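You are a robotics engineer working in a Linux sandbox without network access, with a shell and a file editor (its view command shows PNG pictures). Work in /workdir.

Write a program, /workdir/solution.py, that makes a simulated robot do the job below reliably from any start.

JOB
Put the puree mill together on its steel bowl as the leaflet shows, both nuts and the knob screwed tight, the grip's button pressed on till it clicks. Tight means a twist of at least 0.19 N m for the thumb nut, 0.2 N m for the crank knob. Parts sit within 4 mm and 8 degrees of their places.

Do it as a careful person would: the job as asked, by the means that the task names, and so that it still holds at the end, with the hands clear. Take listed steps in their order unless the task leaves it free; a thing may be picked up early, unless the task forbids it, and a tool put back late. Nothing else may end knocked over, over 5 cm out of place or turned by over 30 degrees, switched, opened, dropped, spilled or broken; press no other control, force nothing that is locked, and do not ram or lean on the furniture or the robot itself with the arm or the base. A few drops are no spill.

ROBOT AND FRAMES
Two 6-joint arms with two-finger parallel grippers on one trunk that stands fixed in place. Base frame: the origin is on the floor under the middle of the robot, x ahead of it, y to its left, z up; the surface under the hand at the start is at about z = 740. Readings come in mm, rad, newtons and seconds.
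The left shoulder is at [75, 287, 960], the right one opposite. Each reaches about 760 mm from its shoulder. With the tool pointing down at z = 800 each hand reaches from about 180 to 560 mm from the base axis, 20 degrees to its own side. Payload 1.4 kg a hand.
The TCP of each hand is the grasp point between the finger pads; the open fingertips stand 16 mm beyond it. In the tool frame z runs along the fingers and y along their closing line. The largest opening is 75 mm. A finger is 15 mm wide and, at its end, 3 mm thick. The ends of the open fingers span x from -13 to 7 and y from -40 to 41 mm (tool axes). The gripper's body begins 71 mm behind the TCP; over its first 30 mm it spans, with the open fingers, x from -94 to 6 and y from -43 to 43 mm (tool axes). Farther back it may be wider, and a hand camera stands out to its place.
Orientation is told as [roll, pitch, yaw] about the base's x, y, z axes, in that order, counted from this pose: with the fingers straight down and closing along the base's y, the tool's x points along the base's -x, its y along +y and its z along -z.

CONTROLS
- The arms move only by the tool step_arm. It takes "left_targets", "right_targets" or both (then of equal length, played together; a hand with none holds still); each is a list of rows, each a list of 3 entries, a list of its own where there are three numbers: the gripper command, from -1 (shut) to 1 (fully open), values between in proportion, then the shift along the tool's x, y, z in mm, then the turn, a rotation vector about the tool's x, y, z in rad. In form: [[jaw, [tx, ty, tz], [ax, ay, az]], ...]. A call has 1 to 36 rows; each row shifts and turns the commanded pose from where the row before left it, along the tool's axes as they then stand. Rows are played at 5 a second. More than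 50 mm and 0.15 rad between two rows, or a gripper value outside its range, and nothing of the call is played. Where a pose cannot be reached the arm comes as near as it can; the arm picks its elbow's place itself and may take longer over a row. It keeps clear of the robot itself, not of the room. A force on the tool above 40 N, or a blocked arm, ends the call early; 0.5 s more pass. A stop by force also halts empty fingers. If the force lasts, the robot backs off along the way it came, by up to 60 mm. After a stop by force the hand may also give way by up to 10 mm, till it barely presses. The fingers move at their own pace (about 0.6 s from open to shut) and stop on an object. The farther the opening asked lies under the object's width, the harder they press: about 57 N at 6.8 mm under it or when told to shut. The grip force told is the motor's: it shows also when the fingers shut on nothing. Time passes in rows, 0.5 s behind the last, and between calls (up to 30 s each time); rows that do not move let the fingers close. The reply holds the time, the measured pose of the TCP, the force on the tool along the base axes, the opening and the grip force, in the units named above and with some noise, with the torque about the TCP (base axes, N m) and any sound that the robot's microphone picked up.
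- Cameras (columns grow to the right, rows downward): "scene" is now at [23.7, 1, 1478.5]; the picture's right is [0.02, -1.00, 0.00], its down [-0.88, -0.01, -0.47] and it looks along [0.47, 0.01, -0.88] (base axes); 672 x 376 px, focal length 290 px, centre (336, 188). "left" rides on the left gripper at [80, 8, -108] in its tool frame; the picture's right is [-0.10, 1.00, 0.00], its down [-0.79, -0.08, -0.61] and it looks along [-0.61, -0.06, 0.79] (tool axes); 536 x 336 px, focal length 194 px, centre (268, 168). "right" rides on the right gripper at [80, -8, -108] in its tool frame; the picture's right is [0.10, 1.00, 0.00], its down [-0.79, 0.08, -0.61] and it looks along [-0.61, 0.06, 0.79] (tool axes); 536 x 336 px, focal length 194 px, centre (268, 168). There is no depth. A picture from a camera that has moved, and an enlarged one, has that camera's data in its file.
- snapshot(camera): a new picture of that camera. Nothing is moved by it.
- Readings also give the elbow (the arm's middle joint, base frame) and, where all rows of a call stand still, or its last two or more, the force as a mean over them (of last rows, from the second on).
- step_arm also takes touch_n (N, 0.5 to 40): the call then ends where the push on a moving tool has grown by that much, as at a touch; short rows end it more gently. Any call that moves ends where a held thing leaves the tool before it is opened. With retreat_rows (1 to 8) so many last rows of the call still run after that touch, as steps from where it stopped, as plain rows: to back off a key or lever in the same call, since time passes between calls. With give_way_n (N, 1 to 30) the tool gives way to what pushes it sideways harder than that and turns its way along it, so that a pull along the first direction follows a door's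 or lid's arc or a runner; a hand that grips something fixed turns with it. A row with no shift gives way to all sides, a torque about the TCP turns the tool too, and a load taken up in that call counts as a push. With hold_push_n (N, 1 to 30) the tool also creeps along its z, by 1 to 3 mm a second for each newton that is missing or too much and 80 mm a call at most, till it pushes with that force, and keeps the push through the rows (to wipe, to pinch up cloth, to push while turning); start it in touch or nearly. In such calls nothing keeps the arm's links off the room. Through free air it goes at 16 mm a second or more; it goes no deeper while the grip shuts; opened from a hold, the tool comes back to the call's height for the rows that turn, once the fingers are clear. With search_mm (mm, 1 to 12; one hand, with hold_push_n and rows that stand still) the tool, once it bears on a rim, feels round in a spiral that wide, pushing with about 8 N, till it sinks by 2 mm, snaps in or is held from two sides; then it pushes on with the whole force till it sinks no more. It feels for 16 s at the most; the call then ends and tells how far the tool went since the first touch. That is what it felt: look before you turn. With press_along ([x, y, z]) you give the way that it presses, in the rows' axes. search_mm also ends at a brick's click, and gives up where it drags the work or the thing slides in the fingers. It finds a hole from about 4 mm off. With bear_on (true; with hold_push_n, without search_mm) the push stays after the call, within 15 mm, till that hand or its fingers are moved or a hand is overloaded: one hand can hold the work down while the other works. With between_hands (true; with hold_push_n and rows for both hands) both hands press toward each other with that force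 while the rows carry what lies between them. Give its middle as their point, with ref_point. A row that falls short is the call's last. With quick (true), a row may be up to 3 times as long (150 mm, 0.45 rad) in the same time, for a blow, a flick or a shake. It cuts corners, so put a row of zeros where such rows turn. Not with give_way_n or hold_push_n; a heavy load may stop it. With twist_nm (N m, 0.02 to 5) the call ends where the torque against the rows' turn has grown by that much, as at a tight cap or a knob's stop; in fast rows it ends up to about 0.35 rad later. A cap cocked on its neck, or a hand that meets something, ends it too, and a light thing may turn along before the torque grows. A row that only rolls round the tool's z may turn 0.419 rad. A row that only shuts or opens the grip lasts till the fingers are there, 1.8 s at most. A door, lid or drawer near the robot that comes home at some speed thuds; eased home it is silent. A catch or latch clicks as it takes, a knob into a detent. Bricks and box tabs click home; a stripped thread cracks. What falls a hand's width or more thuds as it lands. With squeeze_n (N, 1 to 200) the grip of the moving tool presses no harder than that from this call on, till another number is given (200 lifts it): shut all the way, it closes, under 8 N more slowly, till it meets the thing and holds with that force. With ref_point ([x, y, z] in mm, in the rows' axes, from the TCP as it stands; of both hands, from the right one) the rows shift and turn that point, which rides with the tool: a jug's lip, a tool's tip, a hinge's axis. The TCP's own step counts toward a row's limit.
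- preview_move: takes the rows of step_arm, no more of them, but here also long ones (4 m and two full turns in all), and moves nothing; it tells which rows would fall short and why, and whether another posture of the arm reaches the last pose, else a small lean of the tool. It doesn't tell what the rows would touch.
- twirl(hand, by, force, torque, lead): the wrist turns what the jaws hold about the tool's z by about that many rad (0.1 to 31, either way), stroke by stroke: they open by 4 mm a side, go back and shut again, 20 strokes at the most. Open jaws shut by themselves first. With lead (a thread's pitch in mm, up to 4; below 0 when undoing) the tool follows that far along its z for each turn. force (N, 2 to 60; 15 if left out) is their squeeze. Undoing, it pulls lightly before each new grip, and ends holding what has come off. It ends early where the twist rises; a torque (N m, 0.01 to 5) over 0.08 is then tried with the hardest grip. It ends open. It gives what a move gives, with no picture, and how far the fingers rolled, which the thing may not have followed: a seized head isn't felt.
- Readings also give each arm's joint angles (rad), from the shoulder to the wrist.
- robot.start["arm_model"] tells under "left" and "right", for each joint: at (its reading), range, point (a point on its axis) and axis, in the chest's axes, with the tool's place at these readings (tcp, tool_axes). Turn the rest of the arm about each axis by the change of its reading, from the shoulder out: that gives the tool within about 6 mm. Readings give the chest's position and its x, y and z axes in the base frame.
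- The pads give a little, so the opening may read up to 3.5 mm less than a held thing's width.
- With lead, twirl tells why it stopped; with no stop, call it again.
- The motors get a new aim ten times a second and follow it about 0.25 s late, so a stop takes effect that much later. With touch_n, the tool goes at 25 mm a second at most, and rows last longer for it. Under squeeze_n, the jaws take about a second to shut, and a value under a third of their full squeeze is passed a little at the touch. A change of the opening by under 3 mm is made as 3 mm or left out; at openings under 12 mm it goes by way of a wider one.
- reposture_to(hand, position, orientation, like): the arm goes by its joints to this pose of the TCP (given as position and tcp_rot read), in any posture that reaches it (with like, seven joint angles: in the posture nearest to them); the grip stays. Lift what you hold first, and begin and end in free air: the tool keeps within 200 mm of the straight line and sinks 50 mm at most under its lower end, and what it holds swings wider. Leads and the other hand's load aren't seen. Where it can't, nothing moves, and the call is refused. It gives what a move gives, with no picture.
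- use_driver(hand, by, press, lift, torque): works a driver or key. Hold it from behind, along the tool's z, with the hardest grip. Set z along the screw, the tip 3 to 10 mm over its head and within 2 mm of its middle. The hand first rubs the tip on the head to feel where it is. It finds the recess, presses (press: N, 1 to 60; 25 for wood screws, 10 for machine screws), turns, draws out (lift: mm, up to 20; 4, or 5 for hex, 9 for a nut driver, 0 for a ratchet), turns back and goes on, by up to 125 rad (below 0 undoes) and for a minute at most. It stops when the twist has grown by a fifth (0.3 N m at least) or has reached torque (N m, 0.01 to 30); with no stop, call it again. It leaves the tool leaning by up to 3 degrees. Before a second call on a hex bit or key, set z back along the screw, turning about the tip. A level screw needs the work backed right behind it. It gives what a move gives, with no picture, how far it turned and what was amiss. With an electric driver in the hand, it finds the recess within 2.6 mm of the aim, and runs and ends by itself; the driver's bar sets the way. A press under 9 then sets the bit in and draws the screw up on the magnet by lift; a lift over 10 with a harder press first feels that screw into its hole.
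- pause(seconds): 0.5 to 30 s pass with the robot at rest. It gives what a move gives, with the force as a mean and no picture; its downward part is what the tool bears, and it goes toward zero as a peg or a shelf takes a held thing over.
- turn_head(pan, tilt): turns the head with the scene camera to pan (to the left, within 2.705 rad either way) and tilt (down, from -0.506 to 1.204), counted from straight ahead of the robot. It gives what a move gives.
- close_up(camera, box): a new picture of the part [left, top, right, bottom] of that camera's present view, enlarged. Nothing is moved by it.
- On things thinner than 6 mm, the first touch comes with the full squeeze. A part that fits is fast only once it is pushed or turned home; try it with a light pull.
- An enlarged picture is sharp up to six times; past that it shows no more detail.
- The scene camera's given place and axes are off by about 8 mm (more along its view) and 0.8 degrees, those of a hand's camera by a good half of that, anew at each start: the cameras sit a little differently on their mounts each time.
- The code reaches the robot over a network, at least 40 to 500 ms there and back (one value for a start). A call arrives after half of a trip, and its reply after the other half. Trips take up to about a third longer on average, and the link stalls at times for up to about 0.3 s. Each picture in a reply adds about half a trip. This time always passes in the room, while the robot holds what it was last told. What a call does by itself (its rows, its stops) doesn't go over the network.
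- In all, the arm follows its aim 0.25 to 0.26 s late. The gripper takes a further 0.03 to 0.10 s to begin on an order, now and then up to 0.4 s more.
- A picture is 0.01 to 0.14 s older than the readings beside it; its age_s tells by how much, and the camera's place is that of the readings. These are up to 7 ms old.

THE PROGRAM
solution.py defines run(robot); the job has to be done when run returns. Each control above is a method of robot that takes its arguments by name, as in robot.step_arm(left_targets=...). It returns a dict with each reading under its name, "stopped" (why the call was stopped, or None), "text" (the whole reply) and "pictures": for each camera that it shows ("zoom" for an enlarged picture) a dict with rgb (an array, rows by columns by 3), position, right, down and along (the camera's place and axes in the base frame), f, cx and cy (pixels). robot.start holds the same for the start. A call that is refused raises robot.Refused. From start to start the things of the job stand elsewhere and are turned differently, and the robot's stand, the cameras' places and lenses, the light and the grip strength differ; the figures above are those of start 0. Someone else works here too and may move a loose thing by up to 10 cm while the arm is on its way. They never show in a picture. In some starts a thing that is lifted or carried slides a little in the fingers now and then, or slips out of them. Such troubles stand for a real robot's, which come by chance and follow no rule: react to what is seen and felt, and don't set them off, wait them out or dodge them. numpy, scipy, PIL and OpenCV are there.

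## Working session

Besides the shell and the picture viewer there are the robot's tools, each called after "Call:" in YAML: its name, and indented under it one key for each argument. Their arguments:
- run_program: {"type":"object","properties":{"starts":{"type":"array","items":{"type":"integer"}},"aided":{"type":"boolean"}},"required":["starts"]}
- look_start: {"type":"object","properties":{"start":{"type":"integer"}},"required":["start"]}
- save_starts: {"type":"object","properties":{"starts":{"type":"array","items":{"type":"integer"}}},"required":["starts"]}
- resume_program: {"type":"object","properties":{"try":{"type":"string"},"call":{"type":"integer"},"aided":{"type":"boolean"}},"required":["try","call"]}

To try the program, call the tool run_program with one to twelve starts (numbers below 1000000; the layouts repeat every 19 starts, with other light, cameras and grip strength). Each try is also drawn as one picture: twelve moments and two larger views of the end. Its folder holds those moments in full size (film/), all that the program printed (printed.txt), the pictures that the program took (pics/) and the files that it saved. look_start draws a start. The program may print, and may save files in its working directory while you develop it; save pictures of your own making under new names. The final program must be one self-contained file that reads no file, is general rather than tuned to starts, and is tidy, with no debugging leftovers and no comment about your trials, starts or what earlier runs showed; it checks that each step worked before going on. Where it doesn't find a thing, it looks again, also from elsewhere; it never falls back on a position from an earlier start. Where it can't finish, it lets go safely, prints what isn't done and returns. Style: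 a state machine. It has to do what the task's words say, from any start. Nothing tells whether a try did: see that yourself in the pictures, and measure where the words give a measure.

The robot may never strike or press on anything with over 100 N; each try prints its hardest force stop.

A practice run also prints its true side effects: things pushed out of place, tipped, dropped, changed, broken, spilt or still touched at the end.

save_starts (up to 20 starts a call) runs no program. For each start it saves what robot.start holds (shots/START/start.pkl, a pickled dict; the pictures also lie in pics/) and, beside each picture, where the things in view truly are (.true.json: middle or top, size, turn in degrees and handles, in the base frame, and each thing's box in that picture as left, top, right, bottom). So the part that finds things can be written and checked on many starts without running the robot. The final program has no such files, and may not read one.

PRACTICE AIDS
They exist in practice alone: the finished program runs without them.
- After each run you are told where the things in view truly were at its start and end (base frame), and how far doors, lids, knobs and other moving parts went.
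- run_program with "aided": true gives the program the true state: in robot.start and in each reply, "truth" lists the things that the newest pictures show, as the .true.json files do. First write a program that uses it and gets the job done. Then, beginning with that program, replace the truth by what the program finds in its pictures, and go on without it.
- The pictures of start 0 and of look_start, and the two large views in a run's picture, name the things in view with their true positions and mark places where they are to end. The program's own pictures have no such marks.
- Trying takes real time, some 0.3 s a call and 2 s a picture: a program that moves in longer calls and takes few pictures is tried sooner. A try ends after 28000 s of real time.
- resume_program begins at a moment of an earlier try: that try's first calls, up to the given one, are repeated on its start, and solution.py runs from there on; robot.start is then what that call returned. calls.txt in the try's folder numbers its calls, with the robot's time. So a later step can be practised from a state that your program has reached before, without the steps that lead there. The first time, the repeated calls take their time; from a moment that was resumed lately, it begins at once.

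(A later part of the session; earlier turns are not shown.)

```bash
cd /workdir; cat src/50_arm.py src/10_geometry.py src/40_fit.py
```

```text
# ---------------------------------------------------------------- the arms

class Kinematics:
    """Closed-form joint angles of an arm, from the model that the robot gives."""

    STIFFNESS = np.array([80, 80, 80, 11.5, 15, 10]) * 1e3

    def __init__(self, model, chest):
        points, axes = np.array(model["point"]) + chest, np.array(model["axis"])
        tool = frame(np.array(model["tool_axes"]).T, np.array(model["tcp"]) + chest)
        self.limits = np.array(model["range"])[[0, 1, 3, 4, 5, 6]]
        self.base = points[0] * (1, 1, 0)
        wrist = points[6] + axes[6] * ((points[5] - points[6]) @ axes[6])
        self.wrist_in_tool = apply(inverse(tool), wrist)
        outward = np.cross(axes[1], UP)
        chain = [complex((p - self.base) @ outward, p[2]) for p in (points[1], points[3], points[4], wrist)]
        self.shoulder = chain[0]
        self.lengths = np.abs(np.diff(chain))
        self.signs = np.sign([axes[0, 2], -1, -1, -1, axes[5] @ outward, axes[6] @ tool[:3, 2]])
        self.zero = np.zeros(6)
        self.zero = np.array(model["at"])[[0, 1, 3, 4, 5, 6]] - self.solve(tool)[0]

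    def solve(self, pose):
        """Joint angles, points on the joints' axes and those axes; None where the arm is too short."""
        wrist = apply(pose, self.wrist_in_tool)
        azimuth = bearing(wrist - self.base)
        outward, across = heading(azimuth), heading(azimuth + np.pi / 2)
        along = pose[:3, 2]
        pitch = np.arctan2(along @ outward, -along[2]) - np.pi / 2
        upper, fore, neck = self.lengths
        knuckle = complex((wrist - self.base) @ outward, wrist[2]) - neck * np.exp(1j * pitch)
        line = knuckle - self.shoulder
        cosine = (abs(line) ** 2 + upper ** 2 - fore ** 2) / (2 * abs(line) * upper)
        if abs(cosine) >= 1:
            return None
        raised = np.angle(line) + np.arccos(cosine)
        elbow = self.shoulder + upper * np.exp(1j * raised)
        slope = np.angle(knuckle - elbow)
        swing_axis = unit(np.cross(along, across))
        roll = np.arctan2(-pose[:3, 1] @ swing_axis, pose[:3, 0] @ swing_axis)
        angles = [azimuth, raised, slope - raised, pitch - slope, np.arcsin(along @ across), wrapped(roll + np.pi)]
        points = [self.base + outward * p.real + UP * p.imag for p in (self.shoulder, elbow, knuckle)]
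        return (self.zero + self.signs * angles, np.array([self.base, *points, wrist, wrist]),
                np.array([UP, across, across, across, swing_axis, along]))

    def joint_axes(self, pose):
        """Points on the joints' axes and those axes, at the pose or as near to it as the arm gets."""
        while (solved := self.solve(pose)) is None:
            pose = shifted(pose, 0.05 * (self.base + (300, 0, 900) - pose[:3, 3]))
        return solved[1:]

    def give(self, pose, point, load):
        """The change of the pose as the soft joints bend under a load that pulls down at the point."""
        points, axes = self.joint_axes(pose)
        bends = -load * np.cross(axes, point - points)[:, 2] / self.STIFFNESS
        return bends @ np.hstack([np.cross(axes, pose[:3, 3] - points), axes])

    def roll(self, pose):
        """How far the hand is turned from looking straight away from the shoulder."""
        return wrapped(yaw_of(pose[:3, :3] @ TOOL_DOWN) - bearing(pose[:3, 3] - self.base))

    def to_polar(self, pose):
        """The pose as numbers that can be blended without winding the wrist up."""
        offset, level = pose[:3, 3] - self.base, pose[:3, :3] @ TOOL_DOWN
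        return np.r_[norm(offset[:2]), bearing(offset), offset[2], self.roll(pose), rotvec_of(turn(-UP * yaw_of(level)) @ level)]

    def from_polar(self, polar):
        radius, azimuth, z, roll, *tilt = polar
        return frame(turn(UP * (azimuth + roll)) @ turn(tilt) @ TOOL_DOWN, self.base + radius * heading(azimuth) + z * UP)

    def sweep(self, start, end):
        """Poses about 20 mm apart on an arc round the shoulder."""
        first, last = self.to_polar(start), self.to_polar(end)
        count = int(norm((last - first) * (1, max(first[0], last[0]), 1, 120, 120, 120, 0)) / 20) + 1
        return [self.from_polar(polar) for polar in np.linspace(first, last, count + 1)[1:]]

    def balls(self, pose):
        """The wrist and the forearm as rows of x, y, z and radius."""
        solved = self.solve(pose)
        if solved is None:
            return np.array([[*apply(pose, self.wrist_in_tool), 90]])
        (_, _, elbow, knuckle, wrist, _), axes = solved[1:]
        outward = axes[4] * np.sign(axes[4] @ (np.cross(axes[1], UP) + UP))
        centres = [*np.linspace(elbow, knuckle, 6), wrist, wrist + 55 * outward]
        return np.column_stack([centres, (90, 90, 70, 50, 45, 45, 45, 45)])

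    def slack(self, pose):
        """How far the joints stay from their limits, and the camera from the arm; below 0 the pose is out of reach."""
        solved = self.solve(pose)
        if solved is None:
            return -1.0
        angles, (_, shoulder, elbow, knuckle, _, _), _ = solved
        stretch = self.lengths[:2].sum() - norm(knuckle - shoulder)
        camera, upper = apply(pose, CAMERA_AT) - shoulder, (elbow - shoulder) / self.lengths[0]
        camera_gap = norm(camera - max(camera @ upper, 0) * upper) - 64
        return min(*(angles - self.limits[:, 0]), *(self.limits[:, 1] - angles), (stretch - 6) / 60, camera_gap / 80)


class PoseError:
    """Learns how the hand's true pose differs from the pose that its motors read."""

    NOISE = np.array([1.0, 1.0, 1.0, 0.004, 0.004, 0.004])

    def __init__(self, kinematics):
        self.kinematics = kinematics
        self.samples = []
        self.weights = None

    def basis(self, read):
        """Columns: the change of pose that each likely cause would bring, at its likely size."""
        points, axes = self.kinematics.joint_axes(read)
        none, columns = np.zeros(3), []
        for sweep, axis in zip(np.cross(axes, read[:3, 3] - points), axes):
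            columns += [0.015 * np.r_[sweep, axis], 0.04 * np.r_[none, axis], 3e-5 * sweep[2] * np.r_[sweep, axis]]
        for axis in (*np.eye(3), *read[:3, :3].T, axes[1], np.cross(axes[1], UP), axes[4]):
            columns += [np.r_[4 * axis, none], np.r_[none, 0.004 * axis]]
        for axis in axes[3:5]:
            columns.append(np.r_[2 * np.cross(axis, read[:3, 0]), none])
        return np.array(columns).T

    def learn(self, read, true):
        self.samples = [s for s in self.samples if self.nearness(s[0], read) < 0.95]
        self.samples.append((read, self.basis(read), change_between(read, true)))
        rows = np.vstack([basis / self.NOISE[:, None] for _, basis, _ in self.samples])
        values = np.concatenate([error / self.NOISE for _, _, error in self.samples])
        self.weights = np.linalg.solve(rows.T @ rows + np.eye(rows.shape[1]), rows.T @ values)

    @staticmethod
    def nearness(one, other):
        change = change_between(one, other)
        return np.exp(-(norm(change[:3]) / 200) ** 2 - (norm(change[3:]) / 1.0) ** 2)

    def at(self, read):
        if not self.samples:
            return np.zeros(6)
        last, basis, error = self.samples[-1]
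        return self.basis(read) @ self.weights + self.nearness(last, read) * (error - basis @ self.weights)

    def true_pose(self, read):
        return nudged(read, self.at(read))

    def read_pose(self, true):
        read = true
        for _ in range(3):
            read = nudged(true, -self.at(read))
        return read


def tremble(row):
    return heading(1.5 * row) + 1.3 * np.sin(1.5 * row + 1) * UP


class Arm:
    """One arm with its gripper and camera, moved by true poses."""

    def __init__(self, robot, side):
        self.robot, self.side = robot, side
        self.reply = robot.start
        self.kinematics = Kinematics(robot.start["arm_model"][side], robot.start["chest position"])
        self.error = PoseError(self.kinematics)
        self.command = self.read
        self.opening = FULL_OPENING
        self.sag = np.zeros(6)
        self.held = self.hold = self.brace = None
        self.load = 0.0
        self.mount = inverse(self.read) @ View(robot.start["pictures"][side]).told_pose
        self.park_pose = tool_pose((120, 530 * SIDES[side], 1000), 70 * DEG * SIDES[side])

    def reading(self, name):
        return np.array(self.reply[f"{self.side}_{name}"])

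    @property
    def read(self):
        rotation = Rotation.from_euler("xyz", self.reading("tcp_rot")).as_matrix()
        return frame(rotation @ TOOL_DOWN, self.reading("position"))

    @property
    def pose(self):
        return self.error.true_pose(self.read)

    @property
    def parked(self):
        return norm((self.pose - self.park_pose)[:3, 3]) < 50

    @property
    def bodies(self):
        pose = self.pose
        return [(PALM, pose)] + [(shape, pose @ place) for shape, place in fingers_at(self.reading("gripper_width"))]

    def balls(self, pose, opening):
        hand = hand_balls(int(np.ceil(opening)))
        return np.vstack([np.column_stack([apply(pose, hand[:, :3]), hand[:, 3]]), self.kinematics.balls(pose)])

    def loaded_balls(self, pose):
        balls = [self.balls(pose, max(self.opening, self.reading("gripper_width")))]
        if self.held:
            balls.append(self.held.balls(pose @ self.hold))
        return np.vstack(balls)

    def height_over(self, seat):
        return (self.pose @ self.hold - seat)[2, 3]

    def droop(self, pose):
        return self.kinematics.give(pose, (pose @ self.hold)[:3, 3], self.load) if self.load else np.zeros(6)

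    def slack(self, pose):
        return self.kinematics.slack(nudged(pose, -self.error.at(pose) - self.droop(pose)))

    def within_reach(self, pose):
        """The pose, drawn in and leant toward the shoulder as far as it has to be."""
        inward = unit((self.kinematics.base - pose[:3, 3]) * (1, 1, 0))
        poses = (nudged(pose, steps * np.r_[8 * inward, 2 * DEG * np.cross(UP, inward)]) for steps in range(25))
        return next((nearer for nearer in poses if self.slack(nearer) > 0.05), pose)

    def command_for(self, pose):
        return nudged(self.error.read_pose(pose), -self.sag - self.droop(pose))

    def rows_through(self, commands, pace, spin):
        """Rows, as finely as the robot reads them, that lead through the commands; and the command after each row."""
        rows, poses, last = [], [], self.command
        jaw = float(np.clip(2 * self.opening / FULL_OPENING - 1, -1, 1))
        for start, end in zip([last, *commands], commands):
            change = change_between(start, end)
            count = max(1, np.ceil(norm(change[:3]) / pace), np.ceil(norm(change[3:]) / spin))
            for share in np.arange(1, count + 1) / count:
                step = inverse(last) @ nudged(start, share * change)
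                shift, rotvec = np.round(step[:3, 3], 1), np.round(rotvec_of(step[:3, :3]), 4)
                last = last @ frame(turn(rotvec), shift)
                rows.append([jaw, shift.tolist(), rotvec.tolist()])
                poses.append(last)
        return rows, poses

    def play(self, commands, pace=40.0, spin=0.13, shut_from=None, **options):
        """Leads the commanded pose through the given ones; returns whether a twist that was asked for stopped it."""
        rows, poses = self.rows_through(commands, pace, spin)
        for row in rows[shut_from:] if shut_from else ():
            row[0], self.opening = -1.0, 0.0
        while rows:
            self.reply = self.robot.step_arm(**{f"{self.side}_targets": rows[:36]}, **options)
            self.command, rows, poses, stopped = poses[:36][-1], rows[36:], poses[36:], self.reply["stopped"]
            if stopped or "out of reach" in self.reply["text"]:
                miss = self.lag
                self.start_afresh()
                if stopped and "twist_nm" in options:
                    return True
                if stopped or norm(miss[:3]) > 22 or norm(miss[3:]) > 0.25:
                    raise Setback(f"the {self.side} arm stopped: {stopped or 'out of reach'}")
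                rows, poses = self.rows_through(poses, pace, spin)
        return False

    @property
    def lag(self):
        """How far the hand is from its command, beyond what is expected."""
        return change_between(self.command, self.read) - self.droop(self.read) - self.sag

    def start_afresh(self):
        """After a stop, and on letting go under strain, the robot takes the measured pose as its command."""
        self.command, self.sag = self.read, np.zeros(6)

    def set_jaws(self, opening):
        letting_go, self.opening = opening > self.opening and self.reading("gripper_force") > 8, opening
        self.play([self.command])
        if letting_go and norm(self.lag[:3]) > 6:
            self.start_afresh()

    def grips(self, width):
        return abs(self.reading("gripper_width") + 1 - width) < 2.5 and self.reading("gripper_force") > 8

    def move(self, *poses, **options):
        return self.play([self.command_for(pose) for pose in poses], **options)

    def shake_to(self, *poses, **options):
        """Ends a move with a fading tremble, which frees the joints from their friction."""
        commands = [self.command_for(pose) for pose in poses]
        self.play(commands + [shifted(commands[-1], (4 - row / 4) * tremble(row)) for row in range(17)], **options)
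        self.sag = self.sag + self.lag * np.interp(norm(self.lag[:3]), (2.5, 7), (0.55, 0.9))

    def look(self, table):
        """A picture from the hand; where it shows enough table, the hand's true pose is learnt."""
        view = View(self.robot.snapshot(camera=self.side)["pictures"][self.side], self.pose @ self.mount)
        view.matched = (self.error.samples and table.locate(view, 14)) or table.locate(view, 60)
        if view.matched:
            self.error.learn(self.read, view.pose @ inverse(self.mount))
        return view

    def find_fingers(self, wide):
        """Corrects the camera's place on the hand by where it sees the fingers."""
        fingers = fingers_at(self.reading("gripper_width"))
        rough = Fit(fingers, wide.pose @ inverse(self.mount), [wide], (7, 5, 8, 0, 0, 0))
        tips = np.vstack([apply(rough.pose @ place, shape.points[shape.points[:, 2] > -15]) for shape, place in fingers])
        fine = Fit(fingers, rough.pose, [close_up(self.robot, self.side, wide, tips), wide], (2, 2, 2, 0.003, 0.003, 0.003))
        trace("fingers", self.side, change_between(self.mount, inverse(fine.pose) @ wide.pose), fine.score)
        if fine.score > 0.6:
            self.mount = inverse(fine.pose) @ wide.pose


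def close_up(robot, camera, wide, points, border=6.0):
    """An enlarged picture of the part of a wide view that holds the points."""
    pixels = wide.project(points)
    low, high = pixels.min(axis=0) - border, pixels.max(axis=0) + border
    size = np.ceil(wide.size * np.clip(np.max((high - low) / wide.size), 1 / 6, 0.9))
    corner = np.clip(np.round((low + high - size) / 2), 0, wide.size - size)
    box = [int(v) for v in (*corner, *(corner + size))]
    return View(robot.close_up(camera=camera, box=box)["pictures"]["zoom"], wide.pose)


"""Assembles the puree mill on its bowl.

The scene camera maps the table's speckle; each picture of a hand camera is
matched to that map, which tells where the hand truly is.  Parts are located by
fitting the edges of their shapes to the pictures.  Lengths are in mm, angles
in rad, and poses are 4 x 4 matrices in the frame of the table map.
"""
import collections
import enum
import functools
import itertools

import cv2
import numpy as np
from scipy import ndimage
from scipy.optimize import least_squares
from scipy.spatial.distance import cdist
from scipy.spatial.transform import Rotation

TABLE_Z = 740.0
UP = np.array([0.0, 0.0, 1.0])
DEG = np.pi / 180
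TOOL_DOWN = np.diag([-1.0, 1.0, -1.0])
FULL_OPENING = 75.0
SIDES = {"left": 1, "right": -1}


class Setback(Exception):
    """A step did not work out; the state machine decides how to go on."""


# ---------------------------------------------------------------- geometry

def frame(rotation=np.eye(3), position=(0, 0, 0)):
    pose = np.eye(4)
    pose[:3, :3] = rotation
    pose[:3, 3] = position
    return pose


def turn(rotvec):
    return cv2.Rodrigues(np.asarray(rotvec, float))[0]


def rotvec_of(rotation):
    return Rotation.from_matrix(rotation).as_rotvec()


def inverse(pose):
    return frame(pose[:3, :3].T, -pose[:3, :3].T @ pose[:3, 3])


def apply(pose, points):
    return np.asarray(points, float) @ pose[:3, :3].T + pose[:3, 3]


def upright(x, y, z=TABLE_Z, yaw=0.0):
    return frame(turn(UP * yaw), (x, y, z))


def spun(yaw):
    return frame(turn(UP * yaw))


def on_table(pose):
    return pose[2, 3] < TABLE_Z + 40


def tool_pose(position, yaw=0.0, lean=0.0):
    """Fingers down, the camera looking toward yaw; lean swings the fingers that way."""
    return frame(turn(UP * yaw) @ turn([0, -lean, 0]) @ TOOL_DOWN, position)


def shifted(pose, shift):
    return frame(pose[:3, :3], pose[:3, 3] + shift)


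def over(seat, height):
    return shifted(seat, height * seat[:3, 2])


def backed(tool, distance):
    """The tool's pose drawn back along its fingers."""
    return over(tool, -distance)


def nudged(pose, change):
    """The pose shifted by change[:3] and turned about its own origin by change[3:]."""
    return frame(turn(change[3:]) @ pose[:3, :3], pose[:3, 3] + change[:3])


def change_between(start, end):
    return np.r_[end[:3, 3] - start[:3, 3], rotvec_of(end[:3, :3] @ start[:3, :3].T)]


def yaw_of(pose):
    return np.arctan2(pose[1, 0] - pose[0, 1], pose[0, 0] + pose[1, 1])


def tilt_of(pose):
    return np.arccos(np.clip(pose[2, 2], -1, 1))


def bearing(vector):
    return np.arctan2(vector[1], vector[0])


def heading(angle):
    return np.array([np.cos(angle), np.sin(angle), 0.0])


def wrapped(angle, period=2 * np.pi):
    return (angle + period / 2) % period - period / 2


def norm(vectors):
    return np.linalg.norm(vectors, axis=-1)


def unit(vectors):
    return vectors / np.maximum(norm(vectors), 1e-9)[..., None]


def blurred(image, sigma):
    return cv2.GaussianBlur(image, (0, 0), sigma)


def peak_offset(before, at, after):
    """Where a parabola through three samples peaks, counted from the middle one."""
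    return 0.5 * (before - after) / np.minimum(before - 2 * at + after, -1e-9)


# ---------------------------------------------------------------- fitting shapes to pictures

class EdgeTrack:
    """The edges of some bodies as one view shows them, and the picture's edges near them."""

    def __init__(self, view, bodies, others=()):
        eye = view.pose[:3, 3]
        points, tangents = [], []
        for shape, pose in bodies:
            local_points, local_tangents = shape.edges_from(apply(inverse(pose), eye))
            points.append(apply(pose, local_points))
            tangents.append(local_tangents @ pose[:3, :3].T)
        points, tangents = np.vstack(points), np.vstack(tangents)
        keep = view.shows(view.project(points), 3) & ((points - eye) @ view.pose[:3, 2] > 20)
        keep[keep] = in_sight(points[keep], eye, [*bodies, *others])
        self.view, self.points, self.tangents = view, points[keep], tangents[keep]
        self.scale = view.f / max(np.median((points - eye) @ view.pose[:3, 2]), 30)
        self.pixels = self.normals = self.offsets = self.strengths = None

    def place(self, motion):
        points = apply(motion, self.points)
        self.pixels = self.view.project(points)
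        along = unit(self.view.project(points + 0.1 * self.tangents @ motion[:3, :3].T) - self.pixels)
        self.normals = along[:, ::-1] * (1, -1)

    def shift_scores(self, motion, step, radius):
        """How much edge the points meet under each shift in the picture, by up to radius steps of so many pixels."""
        self.place(motion)
        maps, size = self.view.edge_maps(step, radius), 2 * radius + 1
        sectors = np.round(np.arctan2(self.normals[:, 1], self.normals[:, 0]) / (np.pi / 8)).astype(int) % 8
        cells = np.round((self.pixels + 0.5) / step - 0.5).astype(int)
        inside = np.flatnonzero(np.all((cells >= 0) & (cells + size <= maps[0].shape[::-1]), axis=1))
        stride = len(inside) // 250 + 1
        scores = np.zeros((size, size), np.float32)
        for sector, (col, row) in zip(sectors[inside[::stride]].tolist(), cells[inside[::stride]].tolist()):
            scores += maps[sector][row:row + size, col:col + size]
        return scores * stride

    def scan(self, motion, radius):
        """Notes the picture's edges that cross each point's normal within so many pixels."""
        self.place(motion)
        steps = np.arange(-np.ceil(radius) - 2, np.ceil(radius) + 2.1, 0.5)
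        along = self.normals[:, ::-1] * (1, -1)
        lines = []
        for side in (-1.5, 0, 1.5):
            spots = ((self.pixels + side * along)[:, None] + self.normals[:, None] * steps[:, None]).astype(np.float32)
            lines.append(cv2.remap(self.view.smooth, spots, None, cv2.INTER_CUBIC, borderMode=cv2.BORDER_REPLICATE))
        colours = np.mean(lines, axis=0)
        slope = norm(colours[:, 2:] - colours[:, :-2])
        crosswise = norm(lines[2] - lines[0])[:, 2:-2] / 3
        before, at, after = slope[:, :-2], slope[:, 1:-1], slope[:, 2:]
        peaks = (at >= before) & (at > after) & (at > 0.4 * ndimage.maximum_filter1d(at, 13, axis=1))
        self.offsets = steps[2:-2] + 0.5 * np.clip(peak_offset(before, at, after), -1, 1)
        self.strengths = peaks * edge_strength(np.maximum(at - 1.5 * crosswise, 0), colours[:, 2:-2].mean(axis=2))

    def travel(self, motion):
        return np.sum((self.view.project(apply(motion, self.points)) - self.pixels) * self.normals, axis=1)

    def pull(self, motion, tolerance):
        """For each point, the way to its likeliest edge in pixels and how much that counts."""
        gaps = self.offsets - self.travel(motion)[:, None]
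        weights = self.strengths * np.exp(-0.5 * (gaps / tolerance) ** 2)
        best = (np.arange(len(gaps)), weights.argmax(axis=1))
        return gaps[best], weights[best]


class Fit:
    """The pose at which a group of shapes best matches the edges in some views.

    shapes are (shape, pose within the group); spread gives the expected error of the guess along and about
    its own axes; others are bodies that may be in the way.
    """

    EDGE_NOISE = 1.5

    def __init__(self, shapes, guess, views, spread, others=()):
        self.shapes, self.guess, self.views, self.others = shapes, guess, views, others
        self.spread = np.maximum(spread, 1e-6)
        self.change = np.zeros(6)
        self.score, self.seen = 0.0, 0
        self.covariance = np.diag(self.spread ** 2)
        self.refine(self.search())

    @property
    def pose(self):
        return self.pose_at(self.change)

    def pose_at(self, change):
        return self.guess @ frame(turn(change[3:]), change[:3])

    def tracks(self):
        bodies = [(shape, self.pose @ place) for shape, place in self.shapes]
        tracks = [EdgeTrack(view, bodies, self.others) for view in self.views]
        return [track for track in tracks if len(track.points) >= 8], inverse(self.pose)

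    def search(self):
        """Tries poses on a grid that spans twice the spread; returns the grid's pitch."""
        size = max(norm(apply(place, shape.points)).max() for shape, place in self.shapes)
        pitch = float(np.clip(size / 50, 0.7, 2.0))
        steps = np.array([pitch] * 3 + [2 * pitch / size] * 3)
        marks = [step * np.arange(-count, count + 1) for step, count in zip(steps, np.round(2 * self.spread / steps))]
        shifts = np.array(list(itertools.product(*marks[:3])))
        best, best_change, tracks = 0.0, self.change, None
        for rotation in itertools.product(*marks[3:]):
            if tracks is None or norm(rotation - self.change[3:]) > 0.35:
                self.change = np.r_[0, 0, 0, rotation]
                tracks, back = self.tracks()
            motion = self.pose_at(np.r_[0, 0, 0, rotation]) @ back
            total = np.zeros(len(shifts))
            for track in tracks:
                step = max(1, round(pitch * track.scale))
                radius = int(norm(shifts[0]) * track.scale / step / 4 + 1) * 5
                middle = apply(motion, track.points.mean(axis=0))
                cells = (track.view.project(middle + shifts @ self.guess[:3, :3].T) - track.view.project(middle)) / step
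                total += ndimage.map_coordinates(track.shift_scores(motion, step, radius), radius + cells.T[::-1], order=1)
            total *= 1 - 0.02 * (norm(shifts / self.spread[:3]) ** 2 + norm(rotation / self.spread[3:]) ** 2)
            if total.max() > best:
                best, best_change = total.max(), np.r_[shifts[total.argmax()], rotation]
        self.change = best_change
        return pitch

    def refine(self, tolerance):
        for stage in ((1.0, 1.0, 0.7, 0.7, 0.5, 0.35), (0.25, 0.1, 0.0, 0.0)):
            tracks, back = self.tracks()
            if not tracks:
                return
            for track in tracks:
                track.scan(np.eye(4), 2.5 * (0.8 + stage[0] * tolerance * track.scale))
            for share in stage:
                weights = self.improve(tracks, back, share * tolerance)
        self.score, self.seen = weights.mean(), len(weights)

    def improve(self, tracks, back, tolerance):
        """One weighted least-squares step toward the edges."""
        information, gradient = np.eye(6), -self.change / self.spread
        motion, all_weights = self.pose @ back, []
        for track in tracks:
            gaps, weights = track.pull(motion, 0.8 + tolerance * track.scale)
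            slopes = np.column_stack([track.travel(self.pose_at(self.change + step) @ back)
                                      for step in np.diag(1e-3 * self.spread)])
            slopes = (slopes - track.travel(motion)[:, None]) / (1e-3 * self.EDGE_NOISE)
            information += slopes.T @ (slopes * weights[:, None])
            gradient += slopes.T @ (gaps * weights) / self.EDGE_NOISE
            all_weights.append(weights)
        self.change = self.change + np.linalg.solve(information, gradient) * self.spread
        self.covariance = np.linalg.inv(information) * np.outer(self.spread, self.spread)
        return np.concatenate(all_weights)
```

```bash
cd /workdir; cp -r src dev/src_050; cat dev/harness.py dev/mock.py dev/ed.py dev/lib.py dev/replay.py dev/tr.sh dev/mocks.sh
```

```text
"""Practice harness: logs, overlays, checkpoints."""
from lib import *
import traceback,builtins
NAMES={'mill bowl':'bowl','mill hopper':'hopper','sieve disc':'disc','mill paddle':'paddle','mill spring':'spring','thrust collar':'collar','cross bar':'bar','mill crank':'crank','wooden grip':'grip','grip button':'button','crank knob':'knob','thumb nut':'nut','bar rest':'rest'}
class Rec:
    def __init__(s,robot,base=0): s.r=robot;s.start=robot.start;s.Refused=robot.Refused;s.n=base;s.t=robot.start['time'];s.log=[];s.truth={};s.note(robot.start)
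    def note(s,r):
        if r.get('truth'):
            new={}
            for t in r['truth']: new.setdefault(NAMES.get(t['name'],t['name']),[]).append(t)
            s.truth.update(new)
    def __getattr__(s,n):
        def f(**k):
            r=getattr(s.r,n)(**k);s.n+=1;s.t=r.get('time',s.t);s.note(r)
            s.log.append((s.n,n,k,{a:b for a,b in r.items() if a!='pictures'}))
            if r.get('heard'): mill.trace('HEARD',r['heard'])
            return r
        return f
View.__getstate__=lambda v:{k:x for k,x in v.__dict__.items() if k not in('smooth','edge_cache')}
View.__setstate__=lambda v,d:v.__dict__.update(d,edge_cache={})
def shapes(things): return {**{n:t.shape for n,t in things.items()},'FINGER':FINGER,'PALM':PALM,'TRUNK':TRUNK[0]}
_big={}
def dump(obj,A,name):
    ids={id(s):n for n,s in shapes(A.bench.things).items()};ids[id(A.robot)]='robot'
    for o in (A.bench.table,A.bench.tiles):
        if o is None: continue
        if id(o) not in _big: _big[id(o)]=(o,os.path.abspath(f'ck/big{A.robot.n}_{len(_big)}.pkl'));pickle.dump(o,open(_big[id(o)][1],'wb'))
        ids[id(o)]=_big[id(o)][1]
    class Pk(pickle.Pickler):
        def persistent_id(s,o): return ids.get(id(o))
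    with open(name,'wb') as f: Pk(f).dump(obj)
def undump(name,robot=None):
    d=shapes(make_things())
    for k,v in d.items(): v.name=k
    d['robot']=robot
    class Up(pickle.Unpickler):
        def persistent_load(s,i): return d[i] if i in d else d.setdefault(i,pickle.load(open(os.path.dirname(name)+'/'+os.path.basename(i),'rb')))
    return Up(open(name,'rb')).load()
def rundir(run): return glob.glob('/workdir/runs/%03d_*'%int(run))[0]
def tr(A,name,near):
    ts=A.robot.truth.get(name.split()[-1],[])
    if not ts: return ''
    t=min(ts,key=lambda t:norm(np.array(t['centre'])-near[:3,3]));return f"T{t['centre'][:2]} z{t['foot_top_z']} yaw{t['yaw']} tilt{t['tilt']}"
def harness(most=0,resume=None,stop=None):
    def run(robot):
        os.makedirs('ck',exist_ok=True);rec=Rec(robot);f=open('trace.txt','w',buffering=1)
        mill.trace=lambda *a:builtins.print(f'{rec.n} {rec.t:.0f}',*a,file=f)
        def say(*a):
            mill.trace('##',*a)
            if 'in place' not in a[0]: builtins.print(f'[{rec.n} t{rec.t:.0f}]',*a)
        mill.print=say;state=State.CALIBRATE
        if resume and rec.t>1:
            rec.n=resume[1];state,A=undump(glob.glob(resume[0]+f'/ck/s{resume[1]:04d}_*.pkl')[0],rec)
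        else: A=Assembly(rec)
        Assembly.MOST_SETBACKS=most+A.setbacks
        for st in State:
            if st is State.END: continue
            def wrap(st=st,g=getattr(Assembly,st.name.lower())):
                def h(a):
                    m=a.move;mill.trace('==',st.name,*((m.arm.side,m.part.name) if m and st.name not in('CHOOSE','SEARCH','RECOVER') else ()),
                        *((round(m.cost,1),m.arm.kinematics.to_polar(m.part.pose@m.grasp),m.arm.kinematics.to_polar(m.goal@m.grasp)) if st.name in('FETCH','RELOCATE') else ()))
                    if st.name not in('CALIBRATE',) and not glob.glob(f'ck/s{rec.n:04d}_*'): dump((st,a),a,f'ck/s{rec.n:04d}_{st.name}.pkl')
                    if st is State.FINISH and a.bench.next_part or stop and stop(a,st): return State.END
                    return g(a)
                return h
            setattr(Assembly,st.name.lower(),wrap())
        _init=Fit.__init__;fits=[]
        def init(s,*a,**k): _init(s,*a,**k);fits.append(s);del fits[:-2]
        Fit.__init__=init
        _m,_h=Bench.measure,Bench.measure_hold
        def measure(b,part,views,*sp):
            before=part.pose;fits.clear();ok=_m(b,part,views,*sp)
            mill.trace('measure',part.name,ok,[(round(float(x.score),2),x.seen) for x in fits],show(change_between(before,part.pose)),part.pose[:3,3],round(yaw_of(part.pose)/DEG,1),tr(A,part.name,part.pose))
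            dump(list(fits),A,f'ck/f{rec.n:04d}_{part.name.replace(" ","")}.pkl');return ok
        def measure_hold(b,arm,views):
            before=arm.pose@arm.hold;fits.clear();ok=_h(b,arm,views);now=arm.pose@arm.hold
            mill.trace('hold',arm.held.name,ok,[(round(float(x.score),2),x.seen) for x in fits],show(change_between(before,now)),now[:3,3],round(yaw_of(now)/DEG,1),tr(A,arm.held.name,now))
            dump(list(fits),A,f'ck/f{rec.n:04d}_hold.pkl');return ok
        Bench.measure,Bench.measure_hold=measure,measure_hold
        _l=Arm.look
        def look(arm,table):
            p=arm.pose;v=_l(arm,table);mill.trace('look',arm.side,len(v.matched[0]) if v.matched else 'NOMATCH',show(change_between(p,arm.pose)));return v
        Arm.look=look
        _g=Arm.grips
        def grips(arm,w): r=_g(arm,w);mill.trace('grips',arm.side,r,w,arm.reading('gripper_width'),arm.reading('gripper_force'));return r
        Arm.grips=grips
        try: A.run(state)
        except Exception: builtins.print(traceback.format_exc()[-900:])
        builtins.print(f'end call {rec.n} t{rec.t:.0f} mounted {len(A.bench.mill)} cpu {time.process_time():.0f}')
        pickle.dump(rec.log,open('log.pkl','wb'))
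    return run
from lib import *
class MockRobot:
    class Refused(Exception): pass
    def __init__(s,start):
        s.start=start;s.r={k:v for k,v in start.items() if k not in('pictures','truth')};s.r.update(text='',stopped=None,heard='click');s.n=0;s.calls=0
        s.T={h:frame(Rotation.from_euler('xyz',start[h+'_tcp_rot']).as_matrix()@TOOL_DOWN,start[h+'_position']) for h in SIDES}
    def out(s):
        s.calls+=1
        for h,T in s.T.items(): s.r[h+'_position']=T[:3,3].copy();s.r[h+'_tcp_rot']=Rotation.from_matrix(T[:3,:3]@TOOL_DOWN).as_euler('xyz')
        return dict(s.r)
    def step_arm(s,**k):
        for h in SIDES:
            rows=k.get(h+'_targets',[])
            assert len(rows)<=36
            for j,t,a in rows:
                assert norm(np.array(t))<=50*(3 if k.get('quick') else 1) and norm(np.array(a))<=.15*(3 if k.get('quick') else 1)
                s.T[h]=s.T[h]@frame(turn(a),t);s.r[h+'_gripper_width']=max(12,(j+1)*37.5);s.r['time']+=.2;s.r[h+'_wrist_torque']=[0,0,.6 if j==-1 else .1];WATCH(s,h)
        s.n+='twist_nm' in k;s.r['stopped']='twist' if 'twist_nm' in k and s.n%10==0 else None
        s.r['time']=round(s.r['time']+.7,1)
        return s.out()
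    def __getattr__(s,n): return lambda **k:s.out()
CUR={}
def WATCH(s,h):
    A=CUR.get('A')
    if not A or not A.move or not os.environ.get('GAP'): return
    L,R=[a.balls(a.error.true_pose(s.T[a.side]),max(s.r[a.side+'_gripper_width'],a.brace[1] if a.brace else 28)) for a in A.bench.arms];g=gap_between(L,R);k=A.move.part.name+h[0]+str([a.brace is not None for a in A.bench.arms].count(True))
    if g<CUR['gaps'].get(k,8): CUR['gaps'][k]=round(float(g))
class FakeFit:
    def __init__(s,shapes,guess,views,spread,others=()): s.pose=s.guess=guess;s.change=np.zeros(6);s.score=.7;s.seen=300
fake=types.SimpleNamespace(matched=([1],[1]),pose=I4)
mill.Fit=FakeFit;Arm.look=lambda *a:fake;mill.close_up=lambda *a,**k:fake;Arm.grips=lambda *a:True;mill.trace=lambda *a:0
Bench.picture_scene=Bench.survey=lambda s:None
_wd=mill.work_down
def wd(b,arm,seat): _wd(b,arm,seat);arm.move(seat@inverse(arm.hold));return True
mill.work_down=wd;mill.RAISED=0
def make(s):
    m=MockRobot(pickle.load(open('/workdir/shots/0/start.pkl','rb')));A=Assembly(m);b=A.bench
    poses,b.top,arms=pickle.load(open(f'/workdir/dev/lay{s}.pkl','rb'))
    for n,p in poses.items(): b.things[n].pose=p if p is not None else upright(412,-78)
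    for a,x in zip(b.arms,arms): a.mount,a.error.samples,a.error.weights=x;a.move(tool_pose((260,400*SIDES[a.side],1000)))
    return A
out=[]
def say(t):
    if 'in place' not in t and 'tightened' not in t and 'click' not in t and 'assembled' not in t: out.append(t[:70])
mill.print=say;Assembly.MOST_SETBACKS=1
_nt=Plan.next_transfer
def nt(p):
    m,mount=_nt(p);k=m.arm.kinematics;lean=round(-k.to_polar(m.part.pose@m.grasp)[5]/DEG)
    if not mount or m.cost>LIM: out.append(f"{m.arm.side[0].upper()}:{m.part.name.replace('left ','l').replace('right ','r')}{'' if mount else '>'+'%d,%d'%tuple(m.goal[:2,3])}"+(f"(c{m.cost:.0f} l{lean} r{k.roll(m.part.pose@m.grasp):.1f},{k.roll(m.goal@m.grasp):.1f})" if m.cost>LIM else ''))
    return m,mount
Plan.next_transfer=nt;LIM=float(os.environ.get('LIM',7))
if __name__=='__main__':
    for s in map(int,sys.argv[1:]):
        out.clear();CUR.clear();A=make(s);CUR.update(A=A,gaps={});t=time.time();A.run(State.CHOOSE)
        print(s,f'cpu{time.time()-t:.0f} t{A.robot.r["time"]:.0f}',A.plan and A.plan.station[:2,3],*out,CUR['gaps'] or '',flush=True)
def sub(p,*pairs):
    import glob
    p=glob.glob('/workdir/src/%s*'%p)[0];s=open(p).read()
    for a,b in pairs:
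        assert s.count(a)==1,(p,a,s.count(a))
        s=s.replace(a,b)
    open(p,'w').write(s)
def between(p,a,b,new):
    import glob
    p=glob.glob('/workdir/src/%s*'%p)[0];s=open(p).read()
    assert s.count(a)==1,(a,s.count(a));i=s.index(a);j=s.index(b,i+1) if b else len(s)
    open(p,'w').write(s[:i]+new+s[j:])
import glob,sys,types,pickle,time,os,json
_src=''.join(open(f).read() for f in sorted(glob.glob('/workdir/src/*.py')))
open('/workdir/dev/_mill_%d.py'%os.getpid(),'w').write(_src); os.replace('/workdir/dev/_mill_%d.py'%os.getpid(),'/workdir/dev/mill.py')
sys.dont_write_bytecode=True
import mill
from mill import *
from base import Log
np.set_printoptions(precision=2,suppress=True,linewidth=200)
def show(c): return np.r_[c[:3],c[3:]/DEG]
def load(run):
    d=glob.glob('/workdir/runs/%03d_*'%int(run))[0]
    return pickle.load(open(d+'/log.pkl','rb'))
def save_img(ims,cols=2,name='/workdir/m.png'):
    h=max(i.shape[0] for i in ims);w=max(i.shape[1] for i in ims)
    W=np.zeros((h*((len(ims)+cols-1)//cols),w*cols,3),np.uint8)
    for j,i in enumerate(ims): W[h*(j//cols):h*(j//cols)+i.shape[0],w*(j%cols):w*(j%cols)+i.shape[1]]=i if i.ndim==3 else i[...,None]
    cv2.imwrite(name,W[...,::-1])
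I4=np.eye(4)
def bright(rgb,gain=1.25,gamma=.75): return np.clip(255*(rgb/255.*gain)**gamma,0,255).astype(np.uint8)
def overlay(view,bodies,others=(),size=(536,400),crop=True,label='',margin=12):
    t=EdgeTrack(view,bodies,others)
    px=view.project(t.points)
    lo,hi=(px.min(0)-margin,px.max(0)+margin) if crop and len(px) else (np.zeros(2),view.size-1.)
    s=np.min(np.array(size)/(hi-lo)); o=(lo+hi)/2-np.array(size)/2/s
    im=cv2.warpAffine(bright(view.rgb),np.array([[s,0,-o[0]*s],[0,s,-o[1]*s]]),size,flags=cv2.INTER_CUBIC)
    for p in np.round((px-o)*s).astype(int):
        if 0<=p[0]<size[0] and 0<=p[1]<size[1]: im[p[1],p[0]:p[0]+2]=(255,0,255) if im[p[1],p[0],0]<im[p[1],p[0],1]+30. else (0,255,255)
    cv2.putText(im,str(label),(3,12),0,.45,(255,255,0))
    return im
def plane(v,o,ex,ey,xr,yr,s,step=10,gain=1.25,gamma=.75):
    X,Y=np.meshgrid(np.arange(xr[0],xr[1],1/s),np.arange(yr[1],yr[0],-1/s))
    uv=v.project(np.array(o)+X[...,None]*ex+Y[...,None]*ey).astype(np.float32)
    im=bright(cv2.remap(v.rgb,uv[...,0],uv[...,1],cv2.INTER_CUBIC),gain,gamma)
    ov=im.copy()
    for x in range(int(np.ceil(xr[0]/step))*step,int(xr[1]),step):
        u=int(round((x-xr[0])*s)); cv2.line(ov,(u,0),(u,im.shape[0]),(0,0,255),1); cv2.putText(im,str(x),(u+1,10),0,.35,(255,255,0))
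    for y in range(int(np.ceil(yr[0]/step))*step,int(yr[1]),step):
        u=int(round((yr[1]-y)*s)); cv2.line(ov,(0,u),(im.shape[1],u),(0,0,255),1); cv2.putText(im,str(y),(0,u-1),0,.35,(255,255,0))
    return cv2.addWeighted(im,.8,ov,.2,0)
def side(v,o,xr,yr,s,step=5,**k):
    o=np.array(o,float);return plane(v,o,unit(np.cross(o-v.pose[:3,3],UP)),UP,xr,yr,s,step,**k)
from harness import *
class Replay:
    class Refused(Exception): pass
    def __init__(s,run,n):
        s.d=d='/workdir/runs/'+run.replace('/','_start');s.L={x[0]:x for x in pickle.load(open(d+'/log.pkl','rb'))};s.n=n
        calls=[int(l.split()[0]) for l in open(d+'/calls.txt') if 'snapshot' in l or 'close_up' in l]
        s.pics=dict(zip(calls[::-1],sorted(glob.glob(d+'/pics/*.png'),key=lambda f:-int(os.path.basename(f).split('_')[0]))));s.truth={}
        for i in range(min(s.L),n+1): Rec.note(s,s.L[i][3])
    def picture(s,n):
        j=json.load(open(s.pics[n][:-4]+'.json'));j['rgb']=cv2.imread(s.pics[n])[...,::-1].copy();return j
    def __getattr__(s,name):
        def f(**k):
            s.n+=1;_,nm,kk,r=s.L[s.n];assert nm==name,(s.n,nm,name);r=dict(r);Rec.note(s,r)
            if s.n in s.pics: r['pictures']={('zoom' if name=='close_up' else k['camera']):s.picture(s.n)}
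            return r
        return f
def at(run,n):
    R=Replay(run,n);st,A=undump(glob.glob(R.d+f'/ck/s{n:04d}_*.pkl')[0],R);return st,A
def states(run,pat):
    import re
    return [int(l.split()[0]) for l in open('/workdir/runs/'+run.replace('/','_start')+'/trace.txt') if re.search(pat,l)]
mill.trace=lambda *a:None
# tr.sh 033/22 from to
awk -v a=$2 -v b=$3 '$1>=a && $1<=b' /workdir/runs/$(echo $1 | sed 's,/,_start,')/trace.txt | grep -v "likely\|find \|fingers${4:+\\|$4}" | sed -E 's/ +/ /g; s/\[ /[/g' | cut -c1-200
cd /workdir/dev; export GAP=1; python3 mock.py 20 21 22 23 24 25 26 27 28 29 > a.txt 2>&1 & python3 mock.py 30 31 32 33 34 35 36 37 38 > b.txt 2>&1; wait; cat a.txt b.txt | sed -E 's/ [LR]:[a-z]+>[-0-9,]+( |$)/. /g; s/ [LR]:[a-z]+>[-0-9,]+( |$)/. /g; s/ cpu[0-9]+//' | tr -d "'"
```

```bash
cd /workdir; ls runs/050_start109 runs/050_start109/* | head -40; wc runs/050_start109/trace.txt; grep -n "^==\|Setback" runs/050_start109/trace.txt | head -150 | cut -c1-110
```

```text
runs/050_start109/calls.txt
runs/050_start109/film.png
runs/050_start109/printed.txt
runs/050_start109/solution.py
runs/050_start109/trace.txt

runs/050_start109:
calls.txt
ck
film.png
printed.txt
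solution.py
trace.txt

runs/050_start109/ck:
f0030_leftnut.pkl
f0047_collar.pkl
f0063_rightnut.pkl
f0079_knob.pkl
f0097_grip.pkl
f0113_bowl.pkl
f0127_bowl.pkl
f0133_hopper.pkl
f0144_bowl.pkl
f0144_hold.pkl
f0155_hopper.pkl
f0161_disc.pkl
f0170_hold.pkl
f0170_hopper.pkl
f0182_hopper.pkl
f0186_disc.pkl
f0191_paddle.pkl
f0208_paddle.pkl
f0218_disc.pkl
f0218_hold.pkl
f0227_hopper.pkl
f0230_hopper.pkl
f0233_disc.pkl
f0233_hopper.pkl
f0251_hopper.pkl
  824  9881 54789 runs/050_start109/trace.txt
```

```bash
cd /workdir; sh dev/tr.sh 050/109 125 345 "look \|settle" | cut -c1-170
```

```text
127 306 measure bowl True [(0.58, 1089)] [-1.6 -0.9 -0. 0. -0. -0. ] [338.4 19.1 740. ] -15.0 T[339.0, 20.0] z[740.0, 814.0] yaw9.0 tilt0
127 306 check bowl [-1.6 -0.9 -0. ] 0.0 -15.0
127 306 ## The bowl is in place.
127 306 == CHOOSE
127 306 == FETCH left hopper 0.8 [430.3 -0.22 799.12 -0.63 0.18 0. 0. ] [370.56 -0.96 859.12 -0.18 0.18 0. 0. ]
133 323 measure hopper True [(0.7, 1206)] [0.08 0.02 -0. 0. 0. -0.3 ] [536.4 244.08 740. ] 85.8 T[540.0, 242.0] z[740.0, 824.0] yaw-95.0 tilt0
138 338 grips left True 4.5 4.8 59.0
139 340 == ALIGN left hopper
140 348 grips left True 4.5 4.8 59.3
144 348 hold hopper True [(0.65, 1582)] [-1.04 -0.33 -1.96 -0.18 0.36 -0.07] [333.82 15.59 831.23] 69.6 T[335.0, 17.0] z[829.0, 917.0] yaw-111.0 tilt1
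144 348 measure bowl True [(0.57, 648)] [0.36 0.48 -0.37 -0. -0. -0. ] [338.75 19.58 739.63] -15.0 T[339.0, 20.0] z[740.0, 814.0] yaw9.0 tilt0
144 348 == INSERT left hopper
147 362 short 10.126925790114456
148 367 short 3.121492452130269
148 367 grips left True 4.5 4.8 59.1
148 367 == RELEASE left hopper
151 371 == CHECK left hopper
155 371 measure hopper True [(0.7, 2057)] [-0.99 -0.47 0.58 -0.03 0.02 0.01] [337.77 19.11 800.2 ] 70.0 T[338.0, 20.0] z[800.0, 884.0] yaw-111.0 tilt0
155 371 check hopper [-0.99 -0.47 0.58] 0.0 0.0
155 371 ## The hopper is in place.
155 371 == CHOOSE
155 371 == FETCH right disc 1.1 [453.92 0.35 768.9 0.07 -0. -0.21 0. ] [421.31 0.85 831.82 0.63 0. -0.21 0. ]
161 392 measure disc True [(0.73, 369)] [-0.1 0.03 -0. 0. -0. -0. ] [488.3 -143.64 740. ] 9.0 T[486.0, -145.0] z[740.0, 775.0] yaw-88.0 tilt0
164 401 grips right True 12 10.9 58.6
165 403 == ALIGN right disc
166 410 grips right True 12 10.9 58.6
170 410 hold disc True [(0.59, 561)] [0.04 0.19 1.06 0.36 0.02 0.01] [336.21 19.17 886.53] 70.0 T[337.0, 20.0] z[885.0, 922.0] yaw-27.0 tilt1
170 410 measure hopper True [(0.69, 1342)] [-0.03 0.1 0.33 0. 0. -0.1 ] [337.74 19.21 800.15] 69.9 T[338.0, 20.0] z[800.0, 884.0] yaw-111.0 tilt0
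170 410 == INSERT right disc
175 430 short 12.362190894535047
175 430 grips right True 12 11.2 59.6
175 430 == RELEASE right disc
178 435 == CHECK right disc
182 435 measure hopper True [(0.7, 1660)] [-0.11 0.16 0.17 0. -0. 0.11] [337.63 19.37 800.31] 70.0 T[338.0, 20.0] z[800.0, 884.0] yaw-111.0 tilt0
186 435 measure disc True [(0.69, 490)] [0.07 -0.54 -0.27 -0.03 0.02 0. ] [337.7 18.83 803.14] 70.0 T[338.0, 20.0] z[803.0, 838.0] yaw-26.0 tilt0
186 435 check disc [0.07 -0.54 -0.27] 0.0 0.0
186 435 ## The disc is in place.
186 435 == CHOOSE
186 435 == RELOCATE right paddle 3.7 [469.36 -0.24 802. -0.87 0. -0. 0. ] [246.84 -0.12 802. 0.65 0. 0. 0. ]
191 462 measure paddle True [(0.69, 758)] [-0.2 0.26 -0. -0. -0. -0.04] [515.81 -410.81 740. ] 86.2 T[510.0, -412.0] z[740.0, 836.0] yaw85.0 tilt0
196 477 grips right True 12 10.9 58.6
198 487 grips right True 12 10.9 59.1
203 494 == CHOOSE
203 494 == FETCH right paddle 5.0 [246.38 -0.11 803.06 -1.46 -0. -0.42 -0. ] [418.95 0.85 869.38 0.37 -0. -0.42 0. ]
208 509 measure paddle True [(0.65, 730)] [0.19 0.54 0. 0. -0. -0.23] [305.19 -329.46 740. ] 179.8 T[300.0, -327.0] z[740.0, 836.0] yaw179.0 tilt0
211 518 grips right True 12 10.9 59.2
212 520 == ALIGN right paddle
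214 531 grips right True 12 10.9 59.3
218 531 hold paddle True [(0.61, 1027)] [-0.15 -0.47 0.34 -0.13 -0.02 -0.3 ] [335.87 15. 887.85] -20.3 T[337.0, 17.0] z[887.0, 985.0] yaw-21.0 tilt1
218 531 measure disc True [(0.67, 223)] [0.03 0.1 -0.11 -0. -0. -0. ] [337.73 18.93 803.22] 70.0 T[338.0, 20.0] z[803.0, 838.0] yaw-26.0 tilt0
218 531 == BRACE right paddle
225 556 grips left True 30 29.4 58.6
227 556 measure hopper True [(0.68, 451)] [0.62 0.7 3.43 -0.54 0.32 0.11] [338.28 20.16 808.74] 70.1 T[339.0, 21.0] z[807.0, 895.0] yaw-111.0 tilt1
227 556 raised 9.8 0.9
230 560 measure hopper True [(0.81, 366)] [-0.31 0.02 -2. 0.09 0.03 0.05] [337.97 20.18 806.74] 70.2 T[339.0, 20.0] z[805.0, 893.0] yaw-111.0 tilt1
230 560 raised 7.8 1.0
233 565 measure hopper True [(0.82, 324)] [0.06 -0.08 -1.78 -0.02 -0.25 -0.16] [338.03 20.1 804.96] 70.0 T[338.0, 20.0] z[803.0, 891.0] yaw-111.0 tilt1
233 565 raised 6.1 1.0
233 565 measure disc True [(0.72, 73)] [-0.14 0.11 0. 0. 0. 0. ] [337.94 19.63 807.85] 70.0 T[338.0, 21.0] z[807.0, 844.0] yaw-26.0 tilt1
233 565 == INSERT right paddle
238 582 down 23.4 23.9
239 585 down 11.9 13.9
240 589 down -3 -0.1
240 589 grips right True 12 10.9 58.8
240 589 == RELEASE right paddle
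245 597 == CHECK right paddle
251 603 measure hopper True [(0.67, 1698)] [-0.03 -0.16 0.24 0. 0. 0.05] [337.86 20.06 800.24] 70.1 T[338.0, 21.0] z[800.0, 884.0] yaw-111.0 tilt0
257 609 measure paddle True [(0.68, 1278)] [1.1 0.23 0.08 -0.08 -0.07 0.09] [339.04 19.74 806.22] -19.8 T[340.0, 21.0] z[806.0, 902.0] yaw-21.0 tilt0
257 609 check paddle [1.1 0.23 0.08] 0.1 0.1
257 609 ## The paddle is in place.
257 609 == CHOOSE
257 609 == FETCH right spring 3.3 [398.12 0.16 760.06 -0.05 0. -0.42 0. ] [420.52 0.85 864.02 0.37 0. -0.42 0. ]
261 625 measure spring True [(0.46, 293), (0.46, 293)] [1.15 0.61 -0. -0. 0. -0. ] [458.48 -236.98 740. ] -9.0 T[453.0, -238.0] z[740.0, 755.0] yaw166.0 tilt0
264 634 grips right True 18 17.9 58.6
265 636 == ALIGN right spring
266 644 grips right True 18 17.9 58.8
270 644 hold spring True [(0.35, 405), (0.38, 396)] [-0.8 -1.35 -0.9 -5.01 2.77 -0.49] [338.08 17.31 915.66] 54.7 T[338.0, 18.0] z[915.0, 930.0] yaw-130.0 tilt1
270 644 measure paddle True [(0.57, 597)] [0.12 -0.13 0.06 -0. 0. 1.47] [339.16 19.62 806.23] -18.4 T[340.0, 21.0] z[806.0, 902.0] yaw-21.0 tilt0
270 644 == BRACE right spring
275 664 grips left True 30 29.4 59.6
277 664 measure hopper True [(0.79, 411)] [0.35 0.69 -3.97 -0.3 0.19 0.1 ] [338.33 20.62 801.26] 70.2 T[339.0, 21.0] z[799.0, 887.0] yaw-110.0 tilt1
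277 664 raised 2.6 1.2
277 664 measure paddle True [(0.74, 720)] [-0.15 0.37 0.01 0.01 0.02 -0.97] [339.32 20.56 807.26] -19.2 T[340.0, 21.0] z[806.0, 904.0] yaw-20.0 tilt1
277 664 == INSERT right spring
282 680 down 36.8 37.4
283 684 down 25.4 27.6
284 687 down -2.4 2.2
285 687 stuck 2.6
288 697 stuck 2.3
291 706 stuck 2.3
294 716 stuck 2.2
294 716 grips right True 18 17.9 59.0
297 724 == ALIGN right spring
298 728 grips right True 18 17.9 58.5
304 735 hold spring True [(0.48, 406)] [-0.19 -0.27 0.12 1.06 -1.21 -0.02] [338.9 20.6 921.31] 55.7 T[340.0, 20.0] z[919.0, 936.0] yaw-129.0 tilt6
304 735 measure paddle True [(0.51, 608)] [-0.06 0.24 0.38 -0. 0. -0.34] [339.3 20.92 806.38] -19.6 T[340.0, 22.0] z[806.0, 902.0] yaw-22.0 tilt0
304 735 == BRACE right spring
310 756 grips left True 30 29.4 59.1
312 756 measure hopper True [(0.83, 402)] [-0.1 1.26 -1.96 -0.06 -0.24 -0.16] [338.02 22.48 803.04] 70.0 T[338.0, 22.0] z[800.0, 890.0] yaw-111.0 tilt2
312 756 raised 4.8 1.5
312 756 measure paddle True [(0.76, 692)] [-0.26 0.46 0.01 0.01 0.02 -0.97] [338.86 22.48 809.43] -20.7 T[339.0, 22.0] z[808.0, 907.0] yaw-22.0 tilt2
312 756 == INSERT right spring
315 767 down 38.9 38.4
316 770 down 26.4 27.4
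317 774 down -2.6 1.1
318 778 down -3 1.1
318 778 grips right True 18 17.9 59.6
318 778 == RELEASE right spring
323 786 == CHECK right spring
329 792 measure hopper True [(0.69, 1665)] [-0.06 -0.09 0.38 0. 0. -0.34] [337.71 22.86 800.38] 69.7 T[338.0, 24.0] z[800.0, 884.0] yaw-111.0 tilt0
335 798 measure spring True [(0.5, 481), (0.5, 481)] [1.21 0.76 0.04 1.98 -0.56 0. ] [340.09 23.29 844.6 ] 54.0 T[341.0, 24.0] z[844.0, 859.0] yaw-130.0 tilt0
335 798 check spring [1.21 0.76 0.04] 2.1 75.1
335 798 ## The spring is in place.
335 798 == CHOOSE
335 798 == FETCH left collar 2.1 [278.64 0.16 757.3 0.1 0. 0. 0. ] [393.47 -0.78 876.86 0.42 -0. 0. -0. ]
342 818 measure collar True [(0.76, 297)] [0.83 -1.36 0. 0. -0. 0. ] [335.83 343.64 740. ] 30.0 T[341.0, 344.0] z[740.0, 746.0] yaw25.0 tilt0
```

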